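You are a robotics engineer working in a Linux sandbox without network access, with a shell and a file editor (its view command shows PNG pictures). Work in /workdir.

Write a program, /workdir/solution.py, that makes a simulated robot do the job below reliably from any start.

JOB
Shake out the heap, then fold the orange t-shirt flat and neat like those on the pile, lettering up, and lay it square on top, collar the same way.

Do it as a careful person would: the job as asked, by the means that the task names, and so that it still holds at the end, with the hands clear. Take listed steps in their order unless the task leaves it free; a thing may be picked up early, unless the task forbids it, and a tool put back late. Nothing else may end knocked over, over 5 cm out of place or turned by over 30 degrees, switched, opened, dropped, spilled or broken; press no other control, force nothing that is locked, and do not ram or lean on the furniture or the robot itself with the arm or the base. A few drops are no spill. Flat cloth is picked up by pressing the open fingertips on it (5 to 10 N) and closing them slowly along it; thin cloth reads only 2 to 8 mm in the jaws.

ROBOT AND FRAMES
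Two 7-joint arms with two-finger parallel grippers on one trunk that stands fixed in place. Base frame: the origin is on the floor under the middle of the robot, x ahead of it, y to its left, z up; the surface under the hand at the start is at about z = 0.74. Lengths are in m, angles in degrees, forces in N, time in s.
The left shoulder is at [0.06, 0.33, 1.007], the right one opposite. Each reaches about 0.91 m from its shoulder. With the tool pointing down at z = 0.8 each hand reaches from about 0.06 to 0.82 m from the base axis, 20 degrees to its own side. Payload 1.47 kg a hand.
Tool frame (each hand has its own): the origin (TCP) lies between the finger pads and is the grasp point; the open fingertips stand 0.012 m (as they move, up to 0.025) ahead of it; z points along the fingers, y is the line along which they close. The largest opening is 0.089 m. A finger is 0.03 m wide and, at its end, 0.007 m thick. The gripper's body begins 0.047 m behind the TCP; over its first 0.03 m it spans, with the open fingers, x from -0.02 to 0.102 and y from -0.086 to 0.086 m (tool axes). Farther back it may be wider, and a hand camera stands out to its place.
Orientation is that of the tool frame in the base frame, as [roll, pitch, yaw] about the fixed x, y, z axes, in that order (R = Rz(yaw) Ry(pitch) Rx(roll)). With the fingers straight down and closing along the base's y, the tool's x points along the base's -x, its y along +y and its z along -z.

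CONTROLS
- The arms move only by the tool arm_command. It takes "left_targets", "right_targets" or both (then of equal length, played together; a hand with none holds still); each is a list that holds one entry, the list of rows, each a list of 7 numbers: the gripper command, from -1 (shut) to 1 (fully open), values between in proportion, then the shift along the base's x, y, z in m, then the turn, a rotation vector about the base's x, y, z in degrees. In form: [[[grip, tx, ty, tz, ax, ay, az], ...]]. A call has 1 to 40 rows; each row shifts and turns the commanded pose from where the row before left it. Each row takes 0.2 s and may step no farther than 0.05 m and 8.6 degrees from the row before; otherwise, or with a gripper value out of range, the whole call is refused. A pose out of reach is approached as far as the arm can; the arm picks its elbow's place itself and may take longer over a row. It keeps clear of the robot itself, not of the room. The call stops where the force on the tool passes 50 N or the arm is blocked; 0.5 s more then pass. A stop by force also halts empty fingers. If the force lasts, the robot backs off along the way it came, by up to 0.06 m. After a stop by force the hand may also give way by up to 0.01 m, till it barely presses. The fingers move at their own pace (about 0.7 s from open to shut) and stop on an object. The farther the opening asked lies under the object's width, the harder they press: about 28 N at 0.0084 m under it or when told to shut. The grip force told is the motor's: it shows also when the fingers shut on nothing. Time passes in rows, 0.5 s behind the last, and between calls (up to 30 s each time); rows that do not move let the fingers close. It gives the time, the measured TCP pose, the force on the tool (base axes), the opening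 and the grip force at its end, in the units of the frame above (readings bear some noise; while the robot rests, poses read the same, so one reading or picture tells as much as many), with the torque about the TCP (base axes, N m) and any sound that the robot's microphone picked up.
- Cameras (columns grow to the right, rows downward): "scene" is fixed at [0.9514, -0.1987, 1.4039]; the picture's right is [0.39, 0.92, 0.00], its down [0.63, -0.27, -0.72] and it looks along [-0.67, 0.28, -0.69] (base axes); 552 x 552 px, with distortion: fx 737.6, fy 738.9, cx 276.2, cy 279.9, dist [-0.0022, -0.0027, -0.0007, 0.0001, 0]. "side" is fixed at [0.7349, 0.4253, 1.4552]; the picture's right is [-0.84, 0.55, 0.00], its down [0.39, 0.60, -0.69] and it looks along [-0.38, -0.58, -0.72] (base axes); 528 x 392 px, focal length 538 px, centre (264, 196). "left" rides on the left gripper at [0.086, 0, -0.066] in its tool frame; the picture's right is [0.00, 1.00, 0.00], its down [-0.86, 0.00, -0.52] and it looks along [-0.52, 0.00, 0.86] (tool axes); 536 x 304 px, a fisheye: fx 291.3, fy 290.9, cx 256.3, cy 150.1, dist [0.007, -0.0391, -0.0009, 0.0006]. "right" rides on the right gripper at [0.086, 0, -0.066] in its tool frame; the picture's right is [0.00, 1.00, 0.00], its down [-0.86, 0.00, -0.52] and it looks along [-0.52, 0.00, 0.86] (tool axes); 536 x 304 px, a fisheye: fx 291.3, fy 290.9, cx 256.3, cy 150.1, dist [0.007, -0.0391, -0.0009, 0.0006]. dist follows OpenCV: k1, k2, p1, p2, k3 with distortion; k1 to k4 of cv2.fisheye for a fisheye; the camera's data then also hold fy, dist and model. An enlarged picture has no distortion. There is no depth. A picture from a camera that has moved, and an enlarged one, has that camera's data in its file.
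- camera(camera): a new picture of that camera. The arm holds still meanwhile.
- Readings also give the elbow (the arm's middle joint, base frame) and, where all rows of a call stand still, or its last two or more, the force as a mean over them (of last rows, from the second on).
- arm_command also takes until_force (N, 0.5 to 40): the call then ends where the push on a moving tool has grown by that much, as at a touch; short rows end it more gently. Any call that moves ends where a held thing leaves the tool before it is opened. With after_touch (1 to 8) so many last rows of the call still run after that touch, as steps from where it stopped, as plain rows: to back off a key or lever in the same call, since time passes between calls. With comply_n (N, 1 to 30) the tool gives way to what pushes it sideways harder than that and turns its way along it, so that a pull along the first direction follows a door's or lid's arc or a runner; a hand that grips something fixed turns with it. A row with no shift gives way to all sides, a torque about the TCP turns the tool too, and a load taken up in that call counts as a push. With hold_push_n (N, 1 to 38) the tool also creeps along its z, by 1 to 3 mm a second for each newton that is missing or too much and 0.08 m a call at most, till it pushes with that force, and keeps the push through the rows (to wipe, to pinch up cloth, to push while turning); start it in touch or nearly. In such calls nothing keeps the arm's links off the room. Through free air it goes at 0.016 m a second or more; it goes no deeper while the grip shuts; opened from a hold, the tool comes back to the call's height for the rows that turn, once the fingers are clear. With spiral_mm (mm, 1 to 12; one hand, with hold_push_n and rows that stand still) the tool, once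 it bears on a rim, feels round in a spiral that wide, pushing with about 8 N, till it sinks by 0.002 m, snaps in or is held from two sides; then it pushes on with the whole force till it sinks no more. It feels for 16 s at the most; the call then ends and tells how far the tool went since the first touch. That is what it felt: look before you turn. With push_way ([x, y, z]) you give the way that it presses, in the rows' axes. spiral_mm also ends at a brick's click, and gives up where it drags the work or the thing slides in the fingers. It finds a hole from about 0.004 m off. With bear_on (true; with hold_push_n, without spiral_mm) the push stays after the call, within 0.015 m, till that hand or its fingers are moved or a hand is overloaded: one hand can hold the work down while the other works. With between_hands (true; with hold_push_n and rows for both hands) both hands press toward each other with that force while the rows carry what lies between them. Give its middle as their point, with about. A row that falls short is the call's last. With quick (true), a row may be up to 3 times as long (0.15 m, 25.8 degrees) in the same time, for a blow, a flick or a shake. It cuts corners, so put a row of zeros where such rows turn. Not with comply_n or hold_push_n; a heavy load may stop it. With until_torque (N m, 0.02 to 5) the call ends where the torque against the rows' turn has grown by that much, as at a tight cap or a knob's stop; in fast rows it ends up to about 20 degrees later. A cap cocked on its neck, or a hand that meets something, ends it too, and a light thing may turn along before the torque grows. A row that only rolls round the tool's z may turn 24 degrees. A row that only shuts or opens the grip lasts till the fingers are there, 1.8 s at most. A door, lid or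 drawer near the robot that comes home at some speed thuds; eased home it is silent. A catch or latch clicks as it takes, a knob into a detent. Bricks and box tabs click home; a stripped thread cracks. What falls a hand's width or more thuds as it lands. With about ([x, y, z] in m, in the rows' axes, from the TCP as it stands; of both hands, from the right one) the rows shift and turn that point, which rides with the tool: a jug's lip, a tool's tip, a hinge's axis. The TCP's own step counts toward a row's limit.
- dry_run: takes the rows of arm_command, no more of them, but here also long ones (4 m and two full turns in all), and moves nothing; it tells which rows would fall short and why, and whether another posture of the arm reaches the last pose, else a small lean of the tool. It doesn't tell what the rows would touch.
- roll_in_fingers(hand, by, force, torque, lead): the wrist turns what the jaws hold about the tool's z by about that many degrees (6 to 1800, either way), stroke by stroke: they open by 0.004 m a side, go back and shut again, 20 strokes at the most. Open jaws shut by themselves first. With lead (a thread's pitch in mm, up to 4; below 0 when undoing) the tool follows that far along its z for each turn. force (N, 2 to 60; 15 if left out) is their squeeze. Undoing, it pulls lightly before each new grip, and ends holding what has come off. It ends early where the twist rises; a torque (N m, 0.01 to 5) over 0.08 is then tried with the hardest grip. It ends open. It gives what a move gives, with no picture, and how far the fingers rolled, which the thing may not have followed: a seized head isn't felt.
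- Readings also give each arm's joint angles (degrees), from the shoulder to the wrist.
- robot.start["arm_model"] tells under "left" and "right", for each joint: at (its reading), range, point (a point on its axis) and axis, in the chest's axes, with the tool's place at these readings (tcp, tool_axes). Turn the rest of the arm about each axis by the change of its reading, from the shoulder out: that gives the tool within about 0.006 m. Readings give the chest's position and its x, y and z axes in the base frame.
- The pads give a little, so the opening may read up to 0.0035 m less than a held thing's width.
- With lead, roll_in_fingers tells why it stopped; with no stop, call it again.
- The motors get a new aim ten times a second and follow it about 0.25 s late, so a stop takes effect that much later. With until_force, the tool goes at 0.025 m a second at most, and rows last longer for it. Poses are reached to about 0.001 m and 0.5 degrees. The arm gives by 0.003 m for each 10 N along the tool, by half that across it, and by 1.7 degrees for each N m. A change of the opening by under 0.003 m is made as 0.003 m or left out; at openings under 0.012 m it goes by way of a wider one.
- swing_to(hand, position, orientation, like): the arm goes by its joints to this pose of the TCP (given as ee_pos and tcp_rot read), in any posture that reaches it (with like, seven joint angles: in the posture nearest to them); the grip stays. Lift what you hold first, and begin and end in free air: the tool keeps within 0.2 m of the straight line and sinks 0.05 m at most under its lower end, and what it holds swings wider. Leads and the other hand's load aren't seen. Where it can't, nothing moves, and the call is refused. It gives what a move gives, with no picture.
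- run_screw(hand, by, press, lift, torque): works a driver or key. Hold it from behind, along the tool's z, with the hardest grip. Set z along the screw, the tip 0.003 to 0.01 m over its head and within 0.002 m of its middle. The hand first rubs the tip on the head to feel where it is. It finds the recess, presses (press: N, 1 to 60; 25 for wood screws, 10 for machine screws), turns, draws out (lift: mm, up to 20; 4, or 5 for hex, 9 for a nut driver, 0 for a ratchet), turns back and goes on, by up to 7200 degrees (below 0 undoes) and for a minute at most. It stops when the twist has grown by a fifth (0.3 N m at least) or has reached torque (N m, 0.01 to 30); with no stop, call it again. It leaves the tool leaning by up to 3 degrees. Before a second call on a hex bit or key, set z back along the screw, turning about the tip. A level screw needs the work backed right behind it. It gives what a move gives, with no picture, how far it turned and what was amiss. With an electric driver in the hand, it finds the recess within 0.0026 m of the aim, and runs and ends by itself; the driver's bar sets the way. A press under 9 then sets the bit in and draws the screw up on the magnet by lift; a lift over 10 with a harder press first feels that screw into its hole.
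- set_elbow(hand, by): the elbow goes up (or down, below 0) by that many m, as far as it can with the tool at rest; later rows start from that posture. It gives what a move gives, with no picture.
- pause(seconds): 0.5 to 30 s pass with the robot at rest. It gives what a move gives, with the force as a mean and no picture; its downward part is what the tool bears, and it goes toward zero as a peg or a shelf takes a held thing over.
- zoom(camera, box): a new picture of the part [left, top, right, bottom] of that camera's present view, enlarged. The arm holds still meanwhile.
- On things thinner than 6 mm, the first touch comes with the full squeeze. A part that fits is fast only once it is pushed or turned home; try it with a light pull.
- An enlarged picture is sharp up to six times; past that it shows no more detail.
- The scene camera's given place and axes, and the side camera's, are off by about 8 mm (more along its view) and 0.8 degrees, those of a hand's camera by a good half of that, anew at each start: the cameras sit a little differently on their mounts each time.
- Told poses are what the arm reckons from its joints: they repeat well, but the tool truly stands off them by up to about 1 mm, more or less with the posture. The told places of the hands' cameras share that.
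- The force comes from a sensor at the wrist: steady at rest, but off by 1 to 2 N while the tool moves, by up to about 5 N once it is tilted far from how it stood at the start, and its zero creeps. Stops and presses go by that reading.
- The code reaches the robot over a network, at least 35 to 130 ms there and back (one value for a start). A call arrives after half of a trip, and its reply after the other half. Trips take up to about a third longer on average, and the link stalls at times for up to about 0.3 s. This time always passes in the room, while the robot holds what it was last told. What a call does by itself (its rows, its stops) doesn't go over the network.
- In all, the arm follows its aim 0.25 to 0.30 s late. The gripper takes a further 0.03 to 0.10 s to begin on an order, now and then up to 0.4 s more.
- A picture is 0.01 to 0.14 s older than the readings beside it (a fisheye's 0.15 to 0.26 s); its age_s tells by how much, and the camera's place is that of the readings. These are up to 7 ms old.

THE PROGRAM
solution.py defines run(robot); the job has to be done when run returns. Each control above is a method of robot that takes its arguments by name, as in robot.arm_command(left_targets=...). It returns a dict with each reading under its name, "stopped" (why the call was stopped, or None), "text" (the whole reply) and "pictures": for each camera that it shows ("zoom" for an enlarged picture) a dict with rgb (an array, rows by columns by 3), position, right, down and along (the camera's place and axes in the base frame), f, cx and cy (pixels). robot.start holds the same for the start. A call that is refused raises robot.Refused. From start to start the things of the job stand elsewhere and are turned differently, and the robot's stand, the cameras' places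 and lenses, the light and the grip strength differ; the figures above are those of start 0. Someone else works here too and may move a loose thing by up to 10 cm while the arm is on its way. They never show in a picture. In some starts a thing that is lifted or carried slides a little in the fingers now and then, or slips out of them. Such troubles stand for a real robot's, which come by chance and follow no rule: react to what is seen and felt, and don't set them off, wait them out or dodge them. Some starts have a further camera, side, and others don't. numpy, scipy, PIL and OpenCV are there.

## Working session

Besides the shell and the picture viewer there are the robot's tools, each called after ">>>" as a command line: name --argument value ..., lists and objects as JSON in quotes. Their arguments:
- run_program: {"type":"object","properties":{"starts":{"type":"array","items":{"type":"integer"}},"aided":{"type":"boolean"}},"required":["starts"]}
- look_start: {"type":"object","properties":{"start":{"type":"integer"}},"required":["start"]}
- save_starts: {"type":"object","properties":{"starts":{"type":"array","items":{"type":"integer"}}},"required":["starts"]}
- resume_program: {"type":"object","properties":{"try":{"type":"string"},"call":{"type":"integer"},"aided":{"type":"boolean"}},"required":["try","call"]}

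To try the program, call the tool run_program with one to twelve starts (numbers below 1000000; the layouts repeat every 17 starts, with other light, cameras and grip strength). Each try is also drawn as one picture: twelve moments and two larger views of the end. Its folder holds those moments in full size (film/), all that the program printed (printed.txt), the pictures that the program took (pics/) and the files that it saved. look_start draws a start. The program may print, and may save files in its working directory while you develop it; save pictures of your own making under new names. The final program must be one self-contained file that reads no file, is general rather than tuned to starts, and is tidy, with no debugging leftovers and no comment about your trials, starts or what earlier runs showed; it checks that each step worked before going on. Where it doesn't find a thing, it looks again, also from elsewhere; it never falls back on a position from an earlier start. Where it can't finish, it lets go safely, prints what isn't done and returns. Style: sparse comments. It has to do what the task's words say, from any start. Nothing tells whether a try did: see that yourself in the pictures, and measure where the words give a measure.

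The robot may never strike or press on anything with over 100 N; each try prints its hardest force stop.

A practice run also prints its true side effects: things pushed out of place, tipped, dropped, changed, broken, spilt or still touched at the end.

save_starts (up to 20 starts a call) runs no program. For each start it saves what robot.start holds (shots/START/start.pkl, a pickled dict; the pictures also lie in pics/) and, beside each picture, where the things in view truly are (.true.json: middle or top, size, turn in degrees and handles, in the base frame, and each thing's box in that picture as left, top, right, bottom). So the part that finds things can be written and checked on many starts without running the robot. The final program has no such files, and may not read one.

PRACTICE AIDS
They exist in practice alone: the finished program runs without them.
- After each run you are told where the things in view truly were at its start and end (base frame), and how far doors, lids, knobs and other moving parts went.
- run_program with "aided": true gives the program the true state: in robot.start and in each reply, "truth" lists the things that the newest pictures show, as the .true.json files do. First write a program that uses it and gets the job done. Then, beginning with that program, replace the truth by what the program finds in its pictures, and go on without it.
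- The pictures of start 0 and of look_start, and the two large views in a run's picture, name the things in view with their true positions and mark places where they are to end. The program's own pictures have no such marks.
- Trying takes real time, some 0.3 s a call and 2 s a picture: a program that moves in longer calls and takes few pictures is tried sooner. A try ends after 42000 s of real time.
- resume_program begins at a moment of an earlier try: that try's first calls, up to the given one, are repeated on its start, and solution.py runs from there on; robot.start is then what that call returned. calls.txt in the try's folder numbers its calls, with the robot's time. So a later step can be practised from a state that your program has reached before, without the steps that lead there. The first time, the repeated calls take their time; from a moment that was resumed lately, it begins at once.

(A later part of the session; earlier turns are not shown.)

View /workdir/v/all_scene.png

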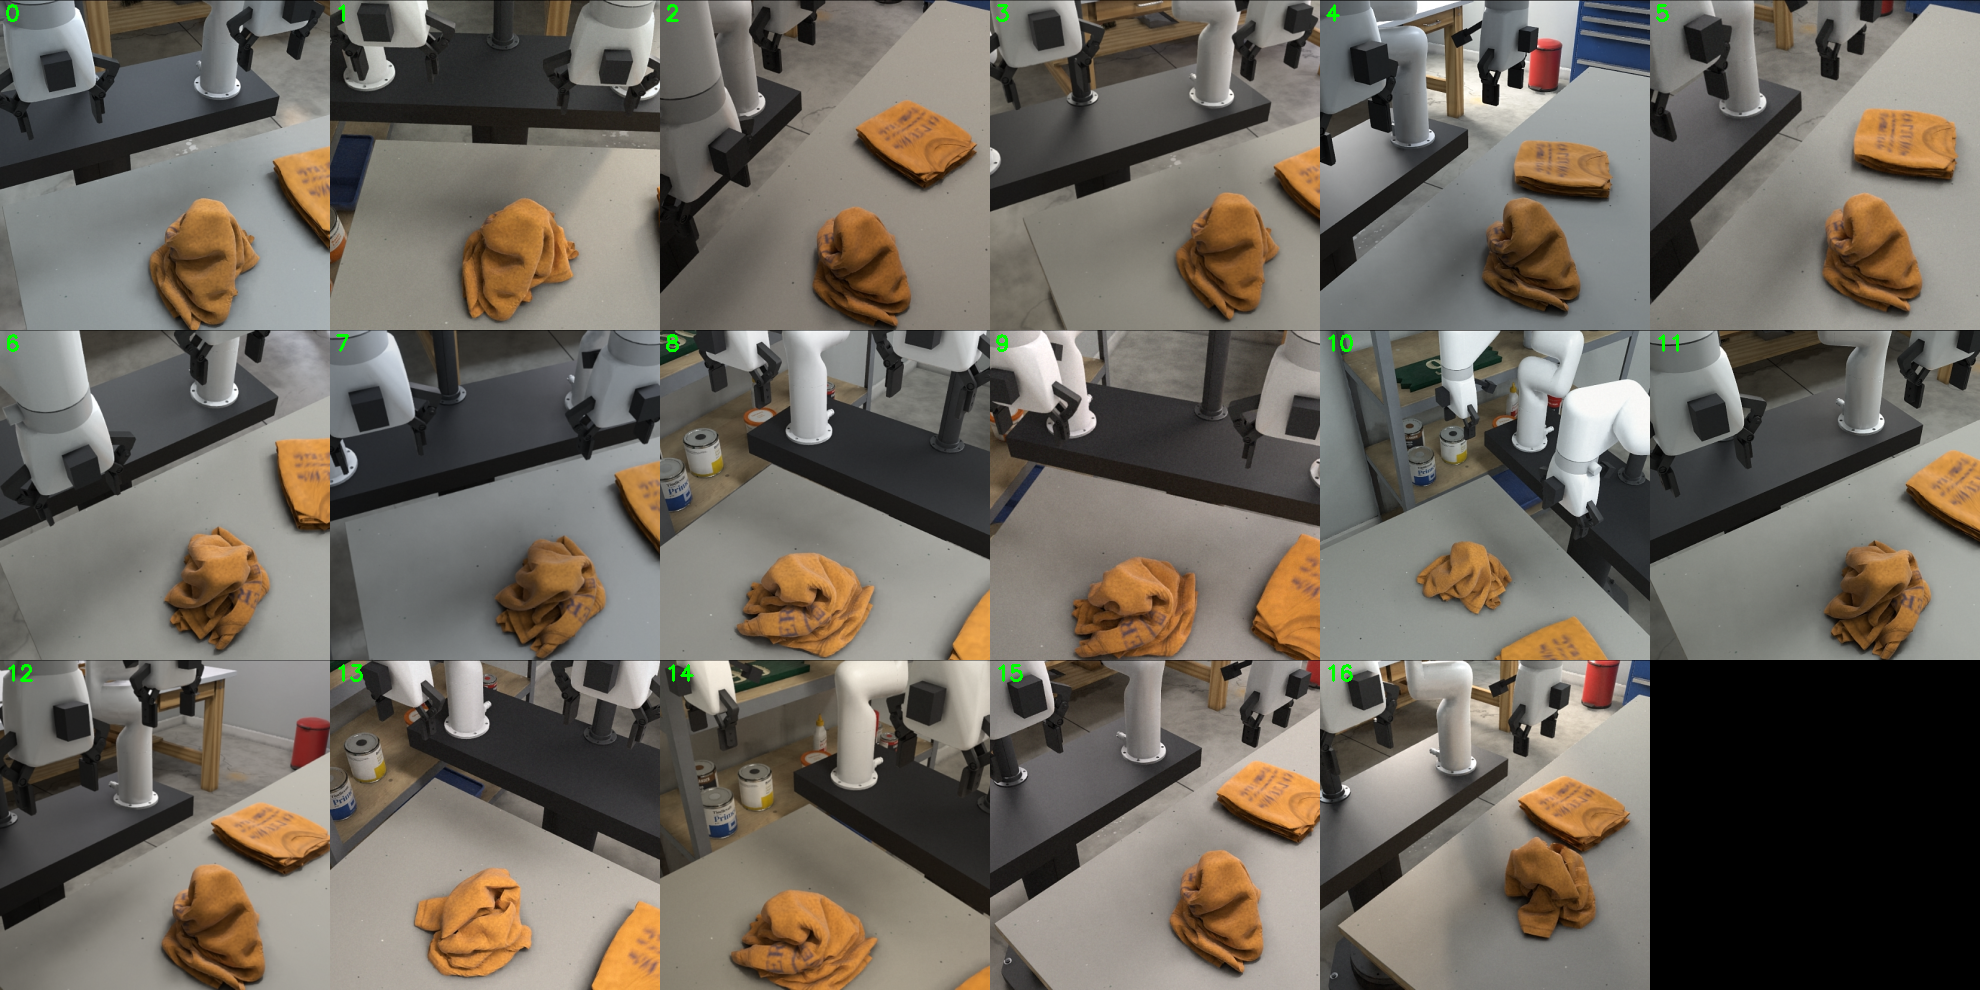

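View /workdir/v/all_left.png

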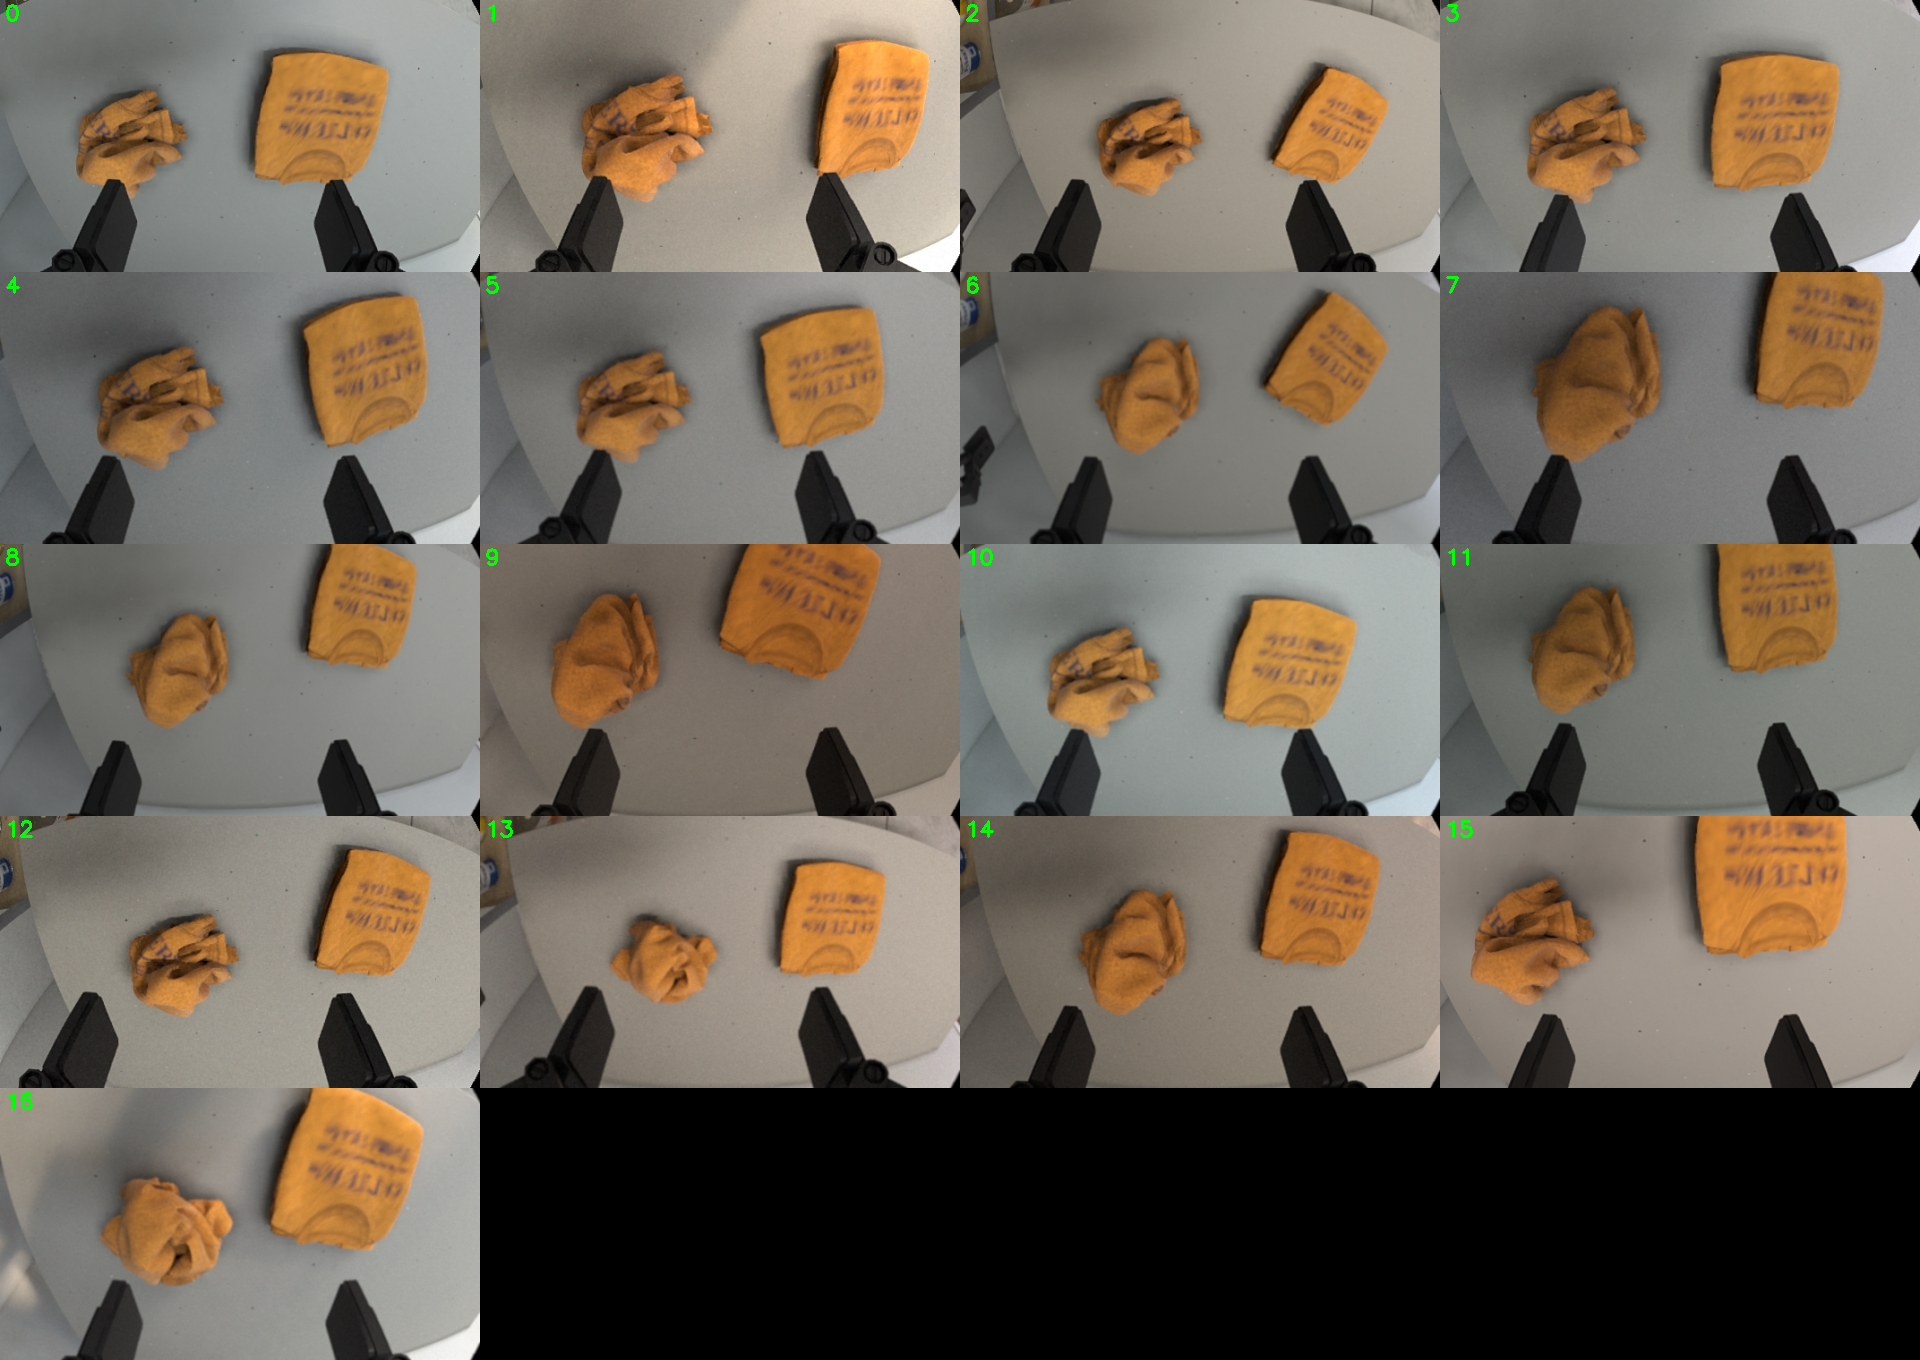

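```bash
mkdir -p /workdir/dev; cd /workdir; cat > dev/base.py <<'E'
import time
import numpy as np
import cv2
from scipy.spatial.transform import Rotation as Rot

HANDS = ("left", "right")
DOWN = np.array([[-1.0, 0, 0], [0, 1, 0], [0, 0, -1]])


def unit(v):
    v = np.asarray(v, float)
    return v / max(np.linalg.norm(v), 1e-9)


def tool(yaw=0.0, pitch=0.0, roll=0.0):
    """Fingers down, then leant forward by pitch, to the left by roll, and turned by yaw."""
    return Rot.from_euler("yxz", [-pitch, roll, yaw], degrees=True).as_matrix() @ DOWN


class Arms:
    def __init__(self, robot):
        self.robot = robot
        self.grip = {}
        self.read(robot.start)
        self.aim = {h: (self.pos(h), self.rot(h)) for h in HANDS}
        self.grip = {h: (1.0 if robot.start[h + "_width"] > 0.08 else -1.0 if robot.start[h + "_width"] < 0.015 else robot.start[h + "_width"] / 0.0445 - 1) for h in HANDS}

    def read(self, reply):
        self.last = reply
        return reply

    def pos(self, h):
        return np.array(self.last[h + "_ee_pos"], float)

    def rot(self, h):
        return Rot.from_euler("xyz", self.last[h + "_tcp_rot"], degrees=True).as_matrix()

    def width(self, h):
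        return self.last[h + "_width"]

    def force(self, h):
        return np.array(self.last[h + "_wrist_force"], float)

    def follow(self, paths, **options):
        """paths: hand -> list of (position, rotation, grip), one a row."""
        n = max(len(p) for p in paths.values())
        at = {h: (self.pos(h), self.rot(h)) for h in paths}
        rows = {h: [] for h in paths}
        for h, path in paths.items():
            p0, r0 = at[h]
            for p, r, g in list(path) + [path[-1]] * (n - len(path)):
                turn = Rot.from_matrix(r @ r0.T).as_rotvec(degrees=True)
                rows[h].append([float(g)] + [float(v) for v in p - p0] + [float(v) for v in turn])
                p0, r0 = p, r
            self.grip[h] = path[-1][2]
        for k in range(0, n, 40):
            reply = self.read(self.robot.arm_command(**{h + "_targets": [rows[h][k:k + 40]] for h in rows}, **options))
            if reply["stopped"]:
                break
        return reply

    def move(self, *legs, step=0.045, turn=8.0, **options):
        """Each leg: hand -> (position, rotation, grip), any of them None for as before."""
        hands = [h for h in HANDS if any(h in leg for leg in legs)]
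        at = {h: (self.pos(h), self.rot(h), self.grip[h]) for h in hands}
        paths = {h: [] for h in hands}
        for leg in legs:
            goal, n = {}, leg.get("rows", 1)
            for h in hands:
                given = (tuple(leg.get(h, ())) + (None,) * 3)[:3]
                goal[h] = [a if g is None else g for a, g in zip(at[h], given)]
                goal[h][0] = np.asarray(goal[h][0], float)
                angle = np.degrees(Rot.from_matrix(goal[h][1] @ at[h][1].T).magnitude())
                n = max(n, int(np.ceil(np.linalg.norm(goal[h][0] - at[h][0]) / leg.get("step", step))), int(np.ceil(angle / turn)))
            for h in hands:
                (p0, r0, g0), (p1, r1, g1) = at[h], goal[h]
                w = Rot.from_matrix(r1 @ r0.T).as_rotvec()
                for k in range(1, n + 1):
                    paths[h].append((p0 + (p1 - p0) * k / n, Rot.from_rotvec(w * k / n).as_matrix() @ r0, g0 + (g1 - g0) * k / n if leg.get("ramp") else g1))
                at[h] = tuple(goal[h])
        return self.follow(paths, **options)
E
cat > dev/e1.py <<'E'
import pickle, os
def run(robot):
    a = Arms(robot)
    T=time.time()
    def rep(n, r):
        print(n, 'real %.1f'%(time.time()-T), r.get('clock'), r['stopped'], r.get('left_ee_pos'), r.get('right_ee_pos'), r.get('left_width'), r.get('right_width'), r.get('left_wrist_force'), r.get('right_wrist_force'), list(r.get('pictures',{})), flush=True)
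    print(os.getcwd(), os.listdir('.'))
    r=a.move({'left':([0.50,0.25,1.25],tool(0,-31)),'right':([0.50,-0.15,1.25],tool(0,-31))}); rep('up',r); print(r['text']); print(r.get('truth'))
    r=robot.camera(camera='left'); rep('cam',r); print(r['text'])
    r=robot.camera(camera='right'); rep('cam',r)
    r=robot.zoom(camera='left',box=[200,50,400,250]); rep('zoom',r); print(r['text']); print({k:(v.shape if k=='rgb' else v) for k,v in r['pictures']['zoom'].items()})
    r=a.move({'left':([0.45,0.45,1.25],tool(0,0)),'right':([0.53,0.04,0.95],tool(0,0))}); rep('over',r)
    r=a.move({'right':([0.53,0.04,0.81],)}); rep('down',r)
    r=a.move({'right':(None,None,-1)}); rep('shut',r); print(r['text'])
    r=a.move({'right':([0.53,0.0,1.40],)}); rep('lift',r); print(r['text']); print(r.get('truth'))
    r=robot.camera(camera='scene'); rep('cam',r); print(r.get('truth'))
    r=robot.camera(camera='side'); rep('cam',r)
E
cat dev/base.py dev/e1.py > solution.py
```

```text
(no output)
```

>>> run_program --starts '[0]' --aided true

```text
start 0: the program ran to its end; ended at 13 s after 10 calls; force stops 0; side effects: team tee is still touched; picture: runs/002_start0/film.png
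truly, at the start (base frame, m): orange t-shirt middle [0.559, 0.04, 0.775], its own corners (two of the hem, then the upper outer ends) [[0.64, 0.036, 0.742], [0.564, 0.017, 0.741], [0.542, 0.138, 0.741], [0.62, -0.033, 0.743]], the middle of its top edge [0.468, 0.093, 0.741], 17% lying open; folded orange t-shirt middle [0.516, 0.367, 0.771], turned -92.0 degrees; folded orange t-shirt middle [0.522, 0.367, 0.75], turned -93.0 degrees
truly, at the end (base frame, m): orange t-shirt middle [0.555, 0.017, 1.063], its own corners (two of the hem, then the upper outer ends) [[0.593, 0.062, 0.961], [0.58, -0.011, 1.036], [0.522, 0.05, 0.974], [0.625, -0.015, 0.891]], the middle of its top edge [0.458, 0.049, 1.024], 13% lying open
0.0, -0.01]
left_width: 0.0888
left_grasp_force: 0.1
left_joint angles: [-94.5, 25.2, 110.0, 69.4, -26.6, 117.3, -175.5]
left_elbow: [0.1009, 0.4419, 1.2799]
right_ee_pos: [0.5289, 0.0399, 0.8104]
right_tcp_rot: [-179.6, -0.1, 179.9]
right_wrist_force: [-0.3, 0.3, 0.6]
right_mean force: [-0.21, 0.18, 0.48]
right_ft_torque: [-0.06, -0.04, -0.03]
right_width: 0.0112
right_grasp_force: 27.8
right_joint angles: [79.2, 49.8, -54.0, 92.5, 44.3, 61.7, -167.3]
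right_elbow: [0.1469, -0.0981, 1.172]
right joints allow a turn about the tool's z of: [350.0, -60.0]
chest position: [0.0001, 0.0, 1.0069]
chest axes: [[1.0, 0.0, 0.0], [0.0, 1.0, 0.0], [0.0, 0.0, 1.0]]
lift real 208.2 12.4 None [0.4509, 0.4487, 1.2502] [0.5301, 0.0154, 1.1632] 0.0888 0.0112 [0.1, -0.1, 0.0] [0.1, 0.0, -0.8] []
clock: 12.4
left_ee_pos: [0.4509, 0.4487, 1.2502]
left_tcp_rot: [-179.9, -0.2, -180.0]
left_wrist_force: [0.1, -0.1, 0.0]
left_ft_torque: [0.0, 0.01, -0.01]
left_width: 0.0888
left_grasp_force: 0.0
left_joint angles: [-94.5, 25.2, 110.0, 69.4, -26.6, 117.3, -175.5]
left_elbow: [0.1009, 0.4419, 1.2799]
right_ee_pos: [0.5301, 0.0154, 1.1632]
right_tcp_rot: [-179.8, 0.2, 179.8]
right_wrist_force: [0.1, 0.0, -0.8]
right_ft_torque: [-0.07, 0.02, -0.02]
right_width: 0.0112
right_grasp_force: 27.9
right_joint angles: [47.2, 45.5, -52.4, 21.3, 40.2, 119.6, -152.1]
right_elbow: [0.248, -0.189, 1.1889]
right hand out of reach, approached as far as the arm can: row 9 (row 9: the arm is stretched; short by 0.026 m and 0.0 degrees)
right joints allow a turn about the tool's z of: [330.0, -20.0]
chest position: [0.0001, 0.0, 1.0069]
chest axes: [[1.0, 0.0, 0.0], [0.0, 1.0, 0.0], [0.0, 0.0, 1.0]]
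[{'name': 'orange t-shirt', 'centre': [0.554, 0.015, 1.063], 'corners': [[0.461, 0.048, 1.023], [0.522, -0.067, 0.938], [0.635, -0.022, 0.896], [0.587, 0.102, 1.002]], 'top_z': 1.195, 'own_corners': [[0.593, 0.059, 0.961], [0.578, -0.013, 1.037], [0.522, 0.047, 0.975], [0.62, -0.025, 0.892]], 'lies_open': 0.13, 'neck': [0.461, 0.048, 1.023]}]
cam real 217.1 None None None None None None None None ['scene']
[{'name': 'orange t-shirt', 'centre': [0.555, 0.017, 1.063], 'corners': [[0.461, 0.051, 1.023], [0.524, -0.057, 0.934], [0.638, -0.016, 0.889], [0.587, 0.102, 1.0]], 'top_z': 1.195, 'own_corners': [[0.597, 0.059, 0.961], [0.58, -0.012, 1.036], [0.524, 0.052, 0.975], [0.624, -0.016, 0.891]], 'lies_open': 0.13, 'neck': [0.461, 0.051, 1.023]}]
cam real 220.9 None None None None None None None None ['side']
```

```bash
cd /workdir; ls -R runs | head -60; cat runs/002_start0/calls.txt; cut -c1-600 runs/002_start0/printed.txt | head -70
```

```text
runs:
002_start0

runs/002_start0:
calls.txt
film
film.png
pics
printed.txt
solution.py

runs/002_start0/film:
00_0s.png
01_0s.png
02_6s.png
03_6s.png
04_6s.png
05_12s.png
06_12s.png
07_13s.png
08_13s.png
09_13s.png
10_13s.png
11_13s.png

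runs/002_start0/pics:
000_left.json
000_left.png
000_right.json
000_right.png
000_scene.json
000_scene.png
000_side.json
000_side.png
002_left.json
002_left.png
003_right.json
003_right.png
004_zoom.json
004_zoom.png
011_scene.json
011_scene.png
012_side.json
012_side.png
1 2.4 s arm_command
2 2.5 s camera
3 2.6 s camera
4 2.7 s zoom
5 5.7 s arm_command
6 7.2 s arm_command
7 9.8 s arm_command
8 12.4 s arm_command
9 12.6 s camera
10 12.7 s camera
/workdir/runs/002_start0 ['.link', 'solution.py', 'printed.txt', 'pics']
up real 7.6 2.4 None [0.4817, 0.2434, 1.2059] [0.4836, -0.1468, 1.1892] 0.0888 0.0888 [0.3, 0.7, -0.3] [-0.1, 0.2, 0.0] []
clock: 2.4
left_ee_pos: [0.4817, 0.2434, 1.2059]
left_tcp_rot: [179.9, -24.7, -180.0]
left_wrist_force: [0.3, 0.7, -0.3]
left_ft_torque: [-0.13, 0.05, 0.07]
left_width: 0.0888
left_grasp_force: 0.1
left_joint angles: [16.7, 35.1, -25.9, 25.0, 20.1, 146.1, -173.8]
left_elbow: [0.2649, 0.2928, 1.219]
left hand out of reach, approached as far as the arm can: row 5 (row 5: joint 7 at its end (1 is at the shoulder); short by 0.009 m and 1.0 degrees)
right_ee_pos: [0.4836, -0.1468, 1.1892]
right_tcp_rot: [179.8, -22.4, -179.9]
right_wrist_force: [-0.1, 0.2, 0.0]
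right_ft_torque: [-0.03, 0.0, 0.02]
right_width: 0.0888
right_grasp_force: 0.0
right_joint angles: [29.7, 40.6, -48.4, 22.1, 42.3, 144.6, -165.0]
right_elbow: [0.2681, -0.2561, 1.2069]
right hand out of reach, approached as far as the arm can: row 5 (row 5: the arm is stretched; short by 0.025 m and 3.0 degrees)
left joints allow a turn about the tool's z of: [0.0, -350.0]
right joints allow a turn about the tool's z of: [340.0, -10.0]
chest position: [0.0001, 0.0, 1.0069]
chest axes: [[1.0, 0.0, 0.0], [0.0, 1.0, 0.0], [0.0, 0.0, 1.0]]
[{'name': 'orange t-shirt', 'centre': [0.559, 0.04, 0.775], 'corners': [[0.462, 0.106, 0.75], [0.521, -0.045, 0.75], [0.668, -0.027, 0.744], [0.587, 0.14, 0.746]], 'top_z': 0.868, 'own_corners': [[0.64, 0.036, 0.742], [0.564, 0.017, 0.741], [0.542, 0.138, 0.741], [0.62, -0.033, 0.743]], 'lies_open': 0.17, 'neck': [0.468, 0.093, 0.741]}]
cam real 9.7 None None None None None None None None ['left']
taken
cam real 11.3 None None None None None None None None ['right']
zoom real 12.7 None None None None None None None None ['zoom']
2.34 times; it has an f, cx and cy of its own
{'position': array([0.4303, 0.2437, 1.3021]), 'right': array([0.001 , 1.    , 0.0041]), 'down': array([ 0.9937, -0.0015,  0.1125]), 'along': array([ 0.1125,  0.0039, -0.9937]), 'f': 680.9, 'cx': 145.0, 'cy': 268.1, 'age_s': 0.193, 'rgb': (536, 536, 3)}
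over real 19.7 5.7 None [0.4501, 0.4493, 1.25] [0.5298, 0.0401, 0.95] 0.0888 0.0888 [0.0, 0.0, 0.1] [-0.1, 0.1, 0.0] []
down real 37.8 7.2 None [0.4507, 0.4488, 1.2502] [0.529, 0.0394, 0.8099] 0.0888 0.0888 [0.1, 0.0, 0.2] [0.1, 0.0, 0.0] []
shut real 120.9 9.8 None [0.4508, 0.4488, 1.2502] [0.5289, 0.0399, 0.8104] 0.0888 0.0112 [0.0, 0.3, 0.1] [-0.3, 0.3, 0.6] []
clock: 9.8
left_ee_pos: [0.4508, 0.4488, 1.2502]
left_tcp_rot: [-179.9, -0.2, -180.0]
left_wrist_force: [0.0, 0.3, 0.1]
left_mean force: [0.06, 0.15, 0.12]
left_ft_torque: [-0.05, 0.0, -0.01]
left_width: 0.0888
left_grasp_force: 0.1
left_joint angles: [-94.5, 25.2, 110.0, 69.4, -26.6, 117.3, -175.5]
left_elbow: [0.1009, 0.4419, 1.2799]
right_ee_pos: [0.5289, 0.0399, 0.8104]
right_tcp_rot: [-179.6, -0.1, 179.9]
right_wrist_force: [-0.3, 0.3, 0.6]
right_mean force: [-0.21, 0.18, 0.48]
right_ft_torque: [-0.06, -0.04, -0.03]
right_width: 0.0112
right_grasp_force: 27.8
right_joint angles: [79.2, 49.8, -54.0, 92.5, 44.3, 61.7, -167.3]
right_elbow: [0.1469, -0.0981, 1.172]
right joints allow a turn about the tool's z of: [350.0, -60.0]
chest position: [0.0001, 0.0, 1.0069]
chest axes: [[1.0, 0.0, 0.0], [0.0, 1.0, 0.0], [0.0, 0.0, 1.0]]
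lift real 208.2 12.4 None [0.4509, 0.4487, 1.2502] [0.5301, 0.0154, 1.1632] 0.0888 0.0112 [0.1, -0.1, 0.0] [0.1, 0.0, -0.8] []
clock: 12.4
left_ee_pos: [0.4509, 0.4487, 1.2502]
left_tcp_rot: [-179.9, -0.2, -180.0]
left_wrist_force: [0.1, -0.1, 0.0]
left_ft_torque: [0.0, 0.01, -0.01]
left_width: 0.0888
left_grasp_force: 0.0
left_joint angles: [-94.5, 25.2, 110.0, 69.4, -26.6, 117.3, -175.5]
left_elbow: [0.1009, 0.4419, 1.2799]
right_ee_pos: [0.5301, 0.0154, 1.1632]
right_tcp_rot: [-179.8, 0.2, 179.8]
right_wrist_force: [0.1, 0.0, -0.8]
```

View /workdir/runs/002_start0/film.png

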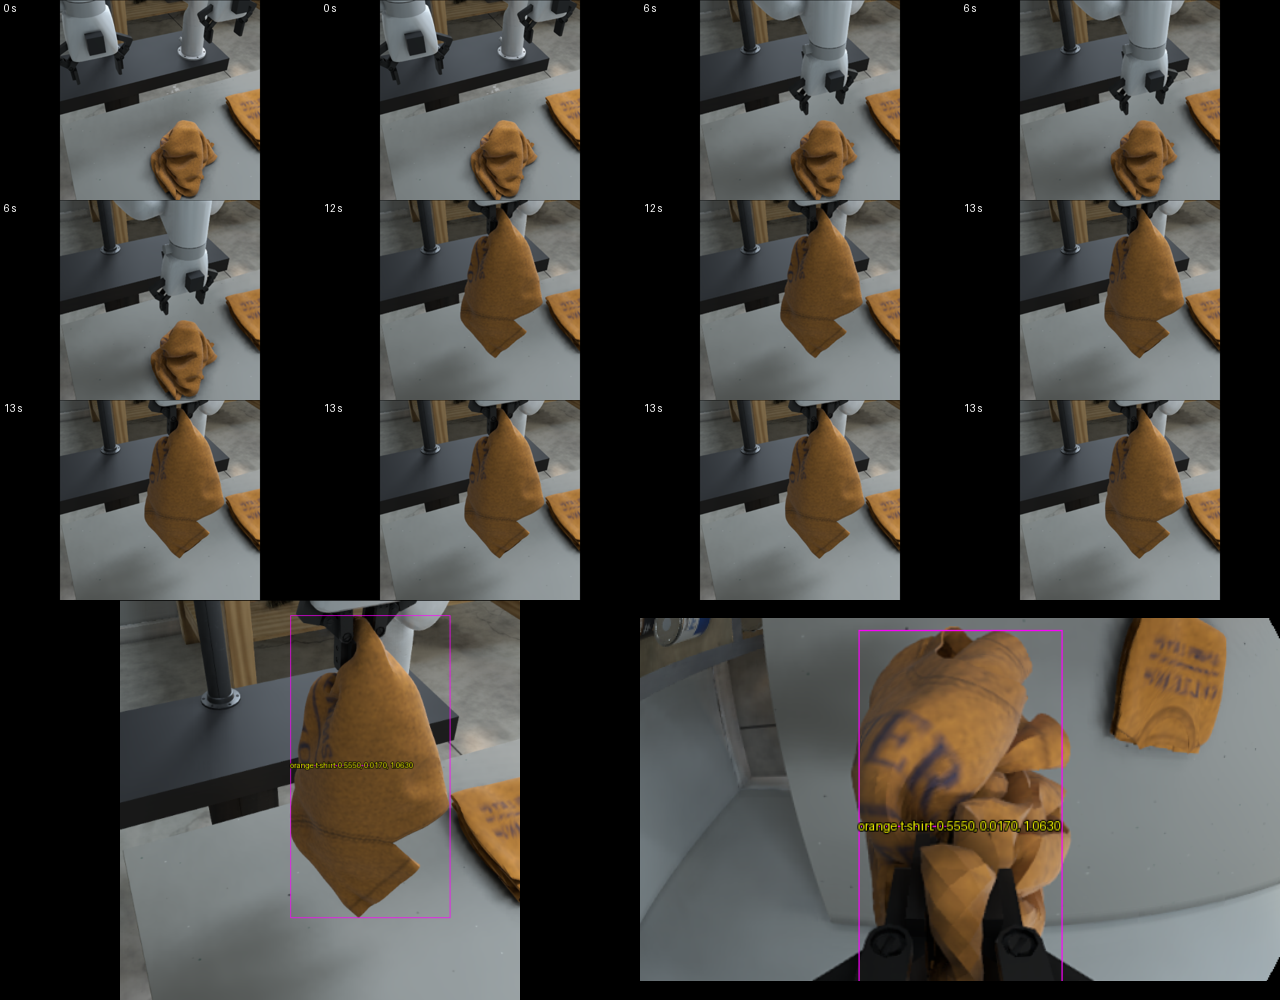

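```bash
cd /workdir; python3 - <<'E'
import cv2, numpy as np
d='runs/002_start0/pics/'
a=[cv2.imread(d+n) for n in ('002_left.png','003_right.png','004_zoom.png','011_scene.png','012_side.png')]
c=np.zeros((1160,1630,3),np.uint8)
c[:304,:536]=a[0]; c[304:608,:536]=a[1]; c[:536,540:1076]=a[2]; c[:552,1078:1630]=a[3]; c[610:1002,:528]=a[4]
cv2.imwrite('v/t.png',c[:1010])
E
```

```text
(no output)
```

View /workdir/v/t.png

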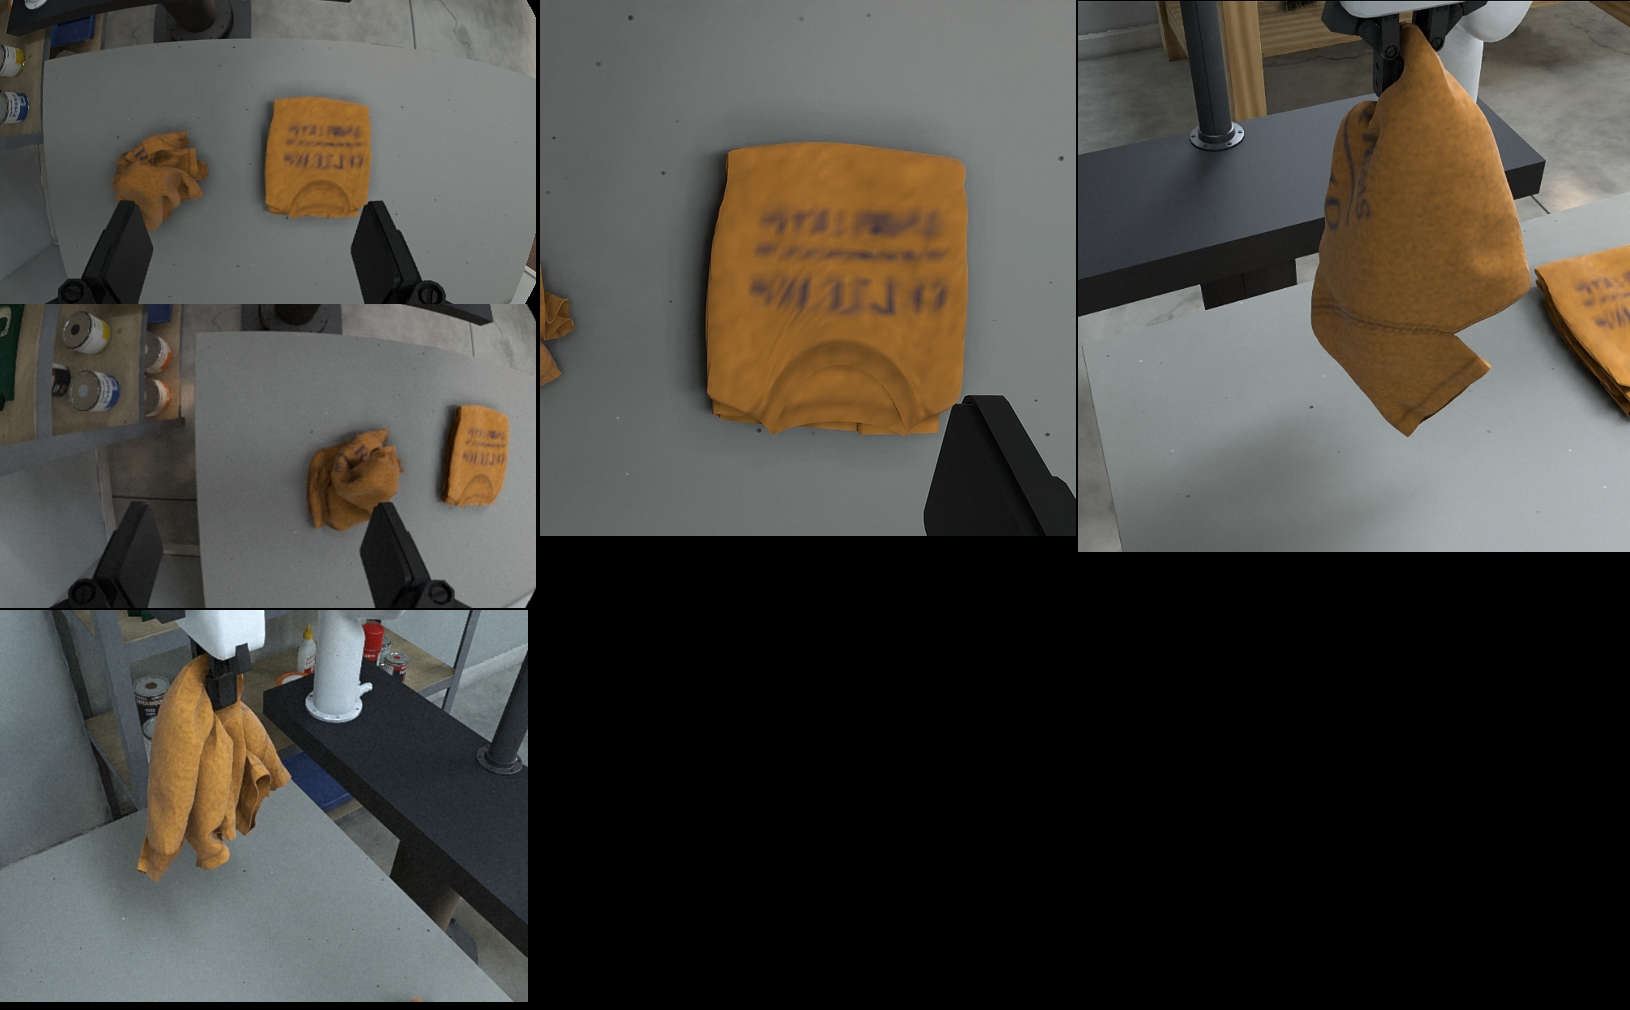

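```bash
cd /workdir; cat > dev/vis.py <<'E'
import json, cv2, numpy as np
def load(path):
    p=json.load(open(path+'.json'))
    for k in ('position','right','down','along','dist'):
        if k in p: p[k]=np.array(p[k],float)
    p['rgb']=cv2.imread(path+'.png')[...,::-1].copy()
    return p
def project(pic, pts):
    d=np.asarray(pts,float)-pic['position']
    x,y,z=d@pic['right'],d@pic['down'],d@pic['along']
    k=pic.get('dist')
    if pic.get('model')=='fisheye':
        r=np.hypot(x,y)+1e-12
        t=np.arctan2(r,z)
        s=t*(1+k[0]*t**2+k[1]*t**4+k[2]*t**6+k[3]*t**8)/r
        u,v=x*s,y*s
        bad=t>1.3
    else:
        bad=z<1e-3
        z=np.maximum(z,1e-3)
        u,v=x/z,y/z
        if k is not None:
            r2=np.minimum(u*u+v*v,1.0)
            s=1+k[0]*r2+k[1]*r2**2+k[4]*r2**3
            u,v=u*s+2*k[2]*u*v+k[3]*(r2+2*u*u), v*s+k[2]*(r2+2*v*v)+2*k[3]*u*v
    return np.stack([np.where(bad,-1e4,pic['f']*u+pic['cx']),np.where(bad,-1e4,pic.get('fy',pic['f'])*v+pic['cy'])],-1)
def ortho(pic,z=0.74,x0=0.15,x1=1.15,y0=-0.5,y1=1.0,res=0.002):
    xs=np.arange(x0,x1,res); ys=np.arange(y0,y1,res)
    X,Y=np.meshgrid(xs,ys,indexing='ij')
    uv=project(pic,np.stack([X,Y,np.full_like(X,z)],-1)).astype(np.float32)
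    return cv2.remap(pic['rgb'],uv[...,0],uv[...,1],cv2.INTER_LINEAR)
def grid(im,x0=0.15,y0=-0.5,res=0.002,step=0.1):
    im=im.copy()
    for x in np.arange(np.ceil(x0/step)*step,x0+im.shape[0]*res,step):
        r=int(round((x-x0)/res)); im[r:r+1,::3]=255; cv2.putText(im,'%.1f'%x,(0,r),0,0.4,(255,255,0))
    for y in np.arange(np.ceil(y0/step)*step,y0+im.shape[1]*res,step):
        c=int(round((y-y0)/res)); im[::3,c:c+1]=255; cv2.putText(im,'%.1f'%y,(c,12),0,0.4,(255,255,0))
    return im
def save(name,im): cv2.imwrite('/workdir/v/'+name+'.png',np.ascontiguousarray(im[...,::-1]) if im.ndim==3 else im)
def tile(ims,n):
    h=max(i.shape[0] for i in ims); w=max(i.shape[1] for i in ims)
    out=np.zeros((h*((len(ims)+n-1)//n),w*n,3),np.uint8)
    for k,i in enumerate(ims):
        if i.ndim==2: i=np.dstack([i]*3)
        out[k//n*h:k//n*h+i.shape[0],k%n*w:k%n*w+i.shape[1]]=i
    return out
E
python3 - <<'E'
import sys; sys.path.insert(0,'dev')
from vis import *
ims=[grid(ortho(load(p))) for p in ('runs/002_start0/pics/002_left','runs/002_start0/pics/003_right','shots/8/pics/000_left','shots/8/pics/000_right','shots/2/pics/000_left','shots/2/pics/000_right')]
save('t',tile(ims,2))
E
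```

```text
(no output)
```

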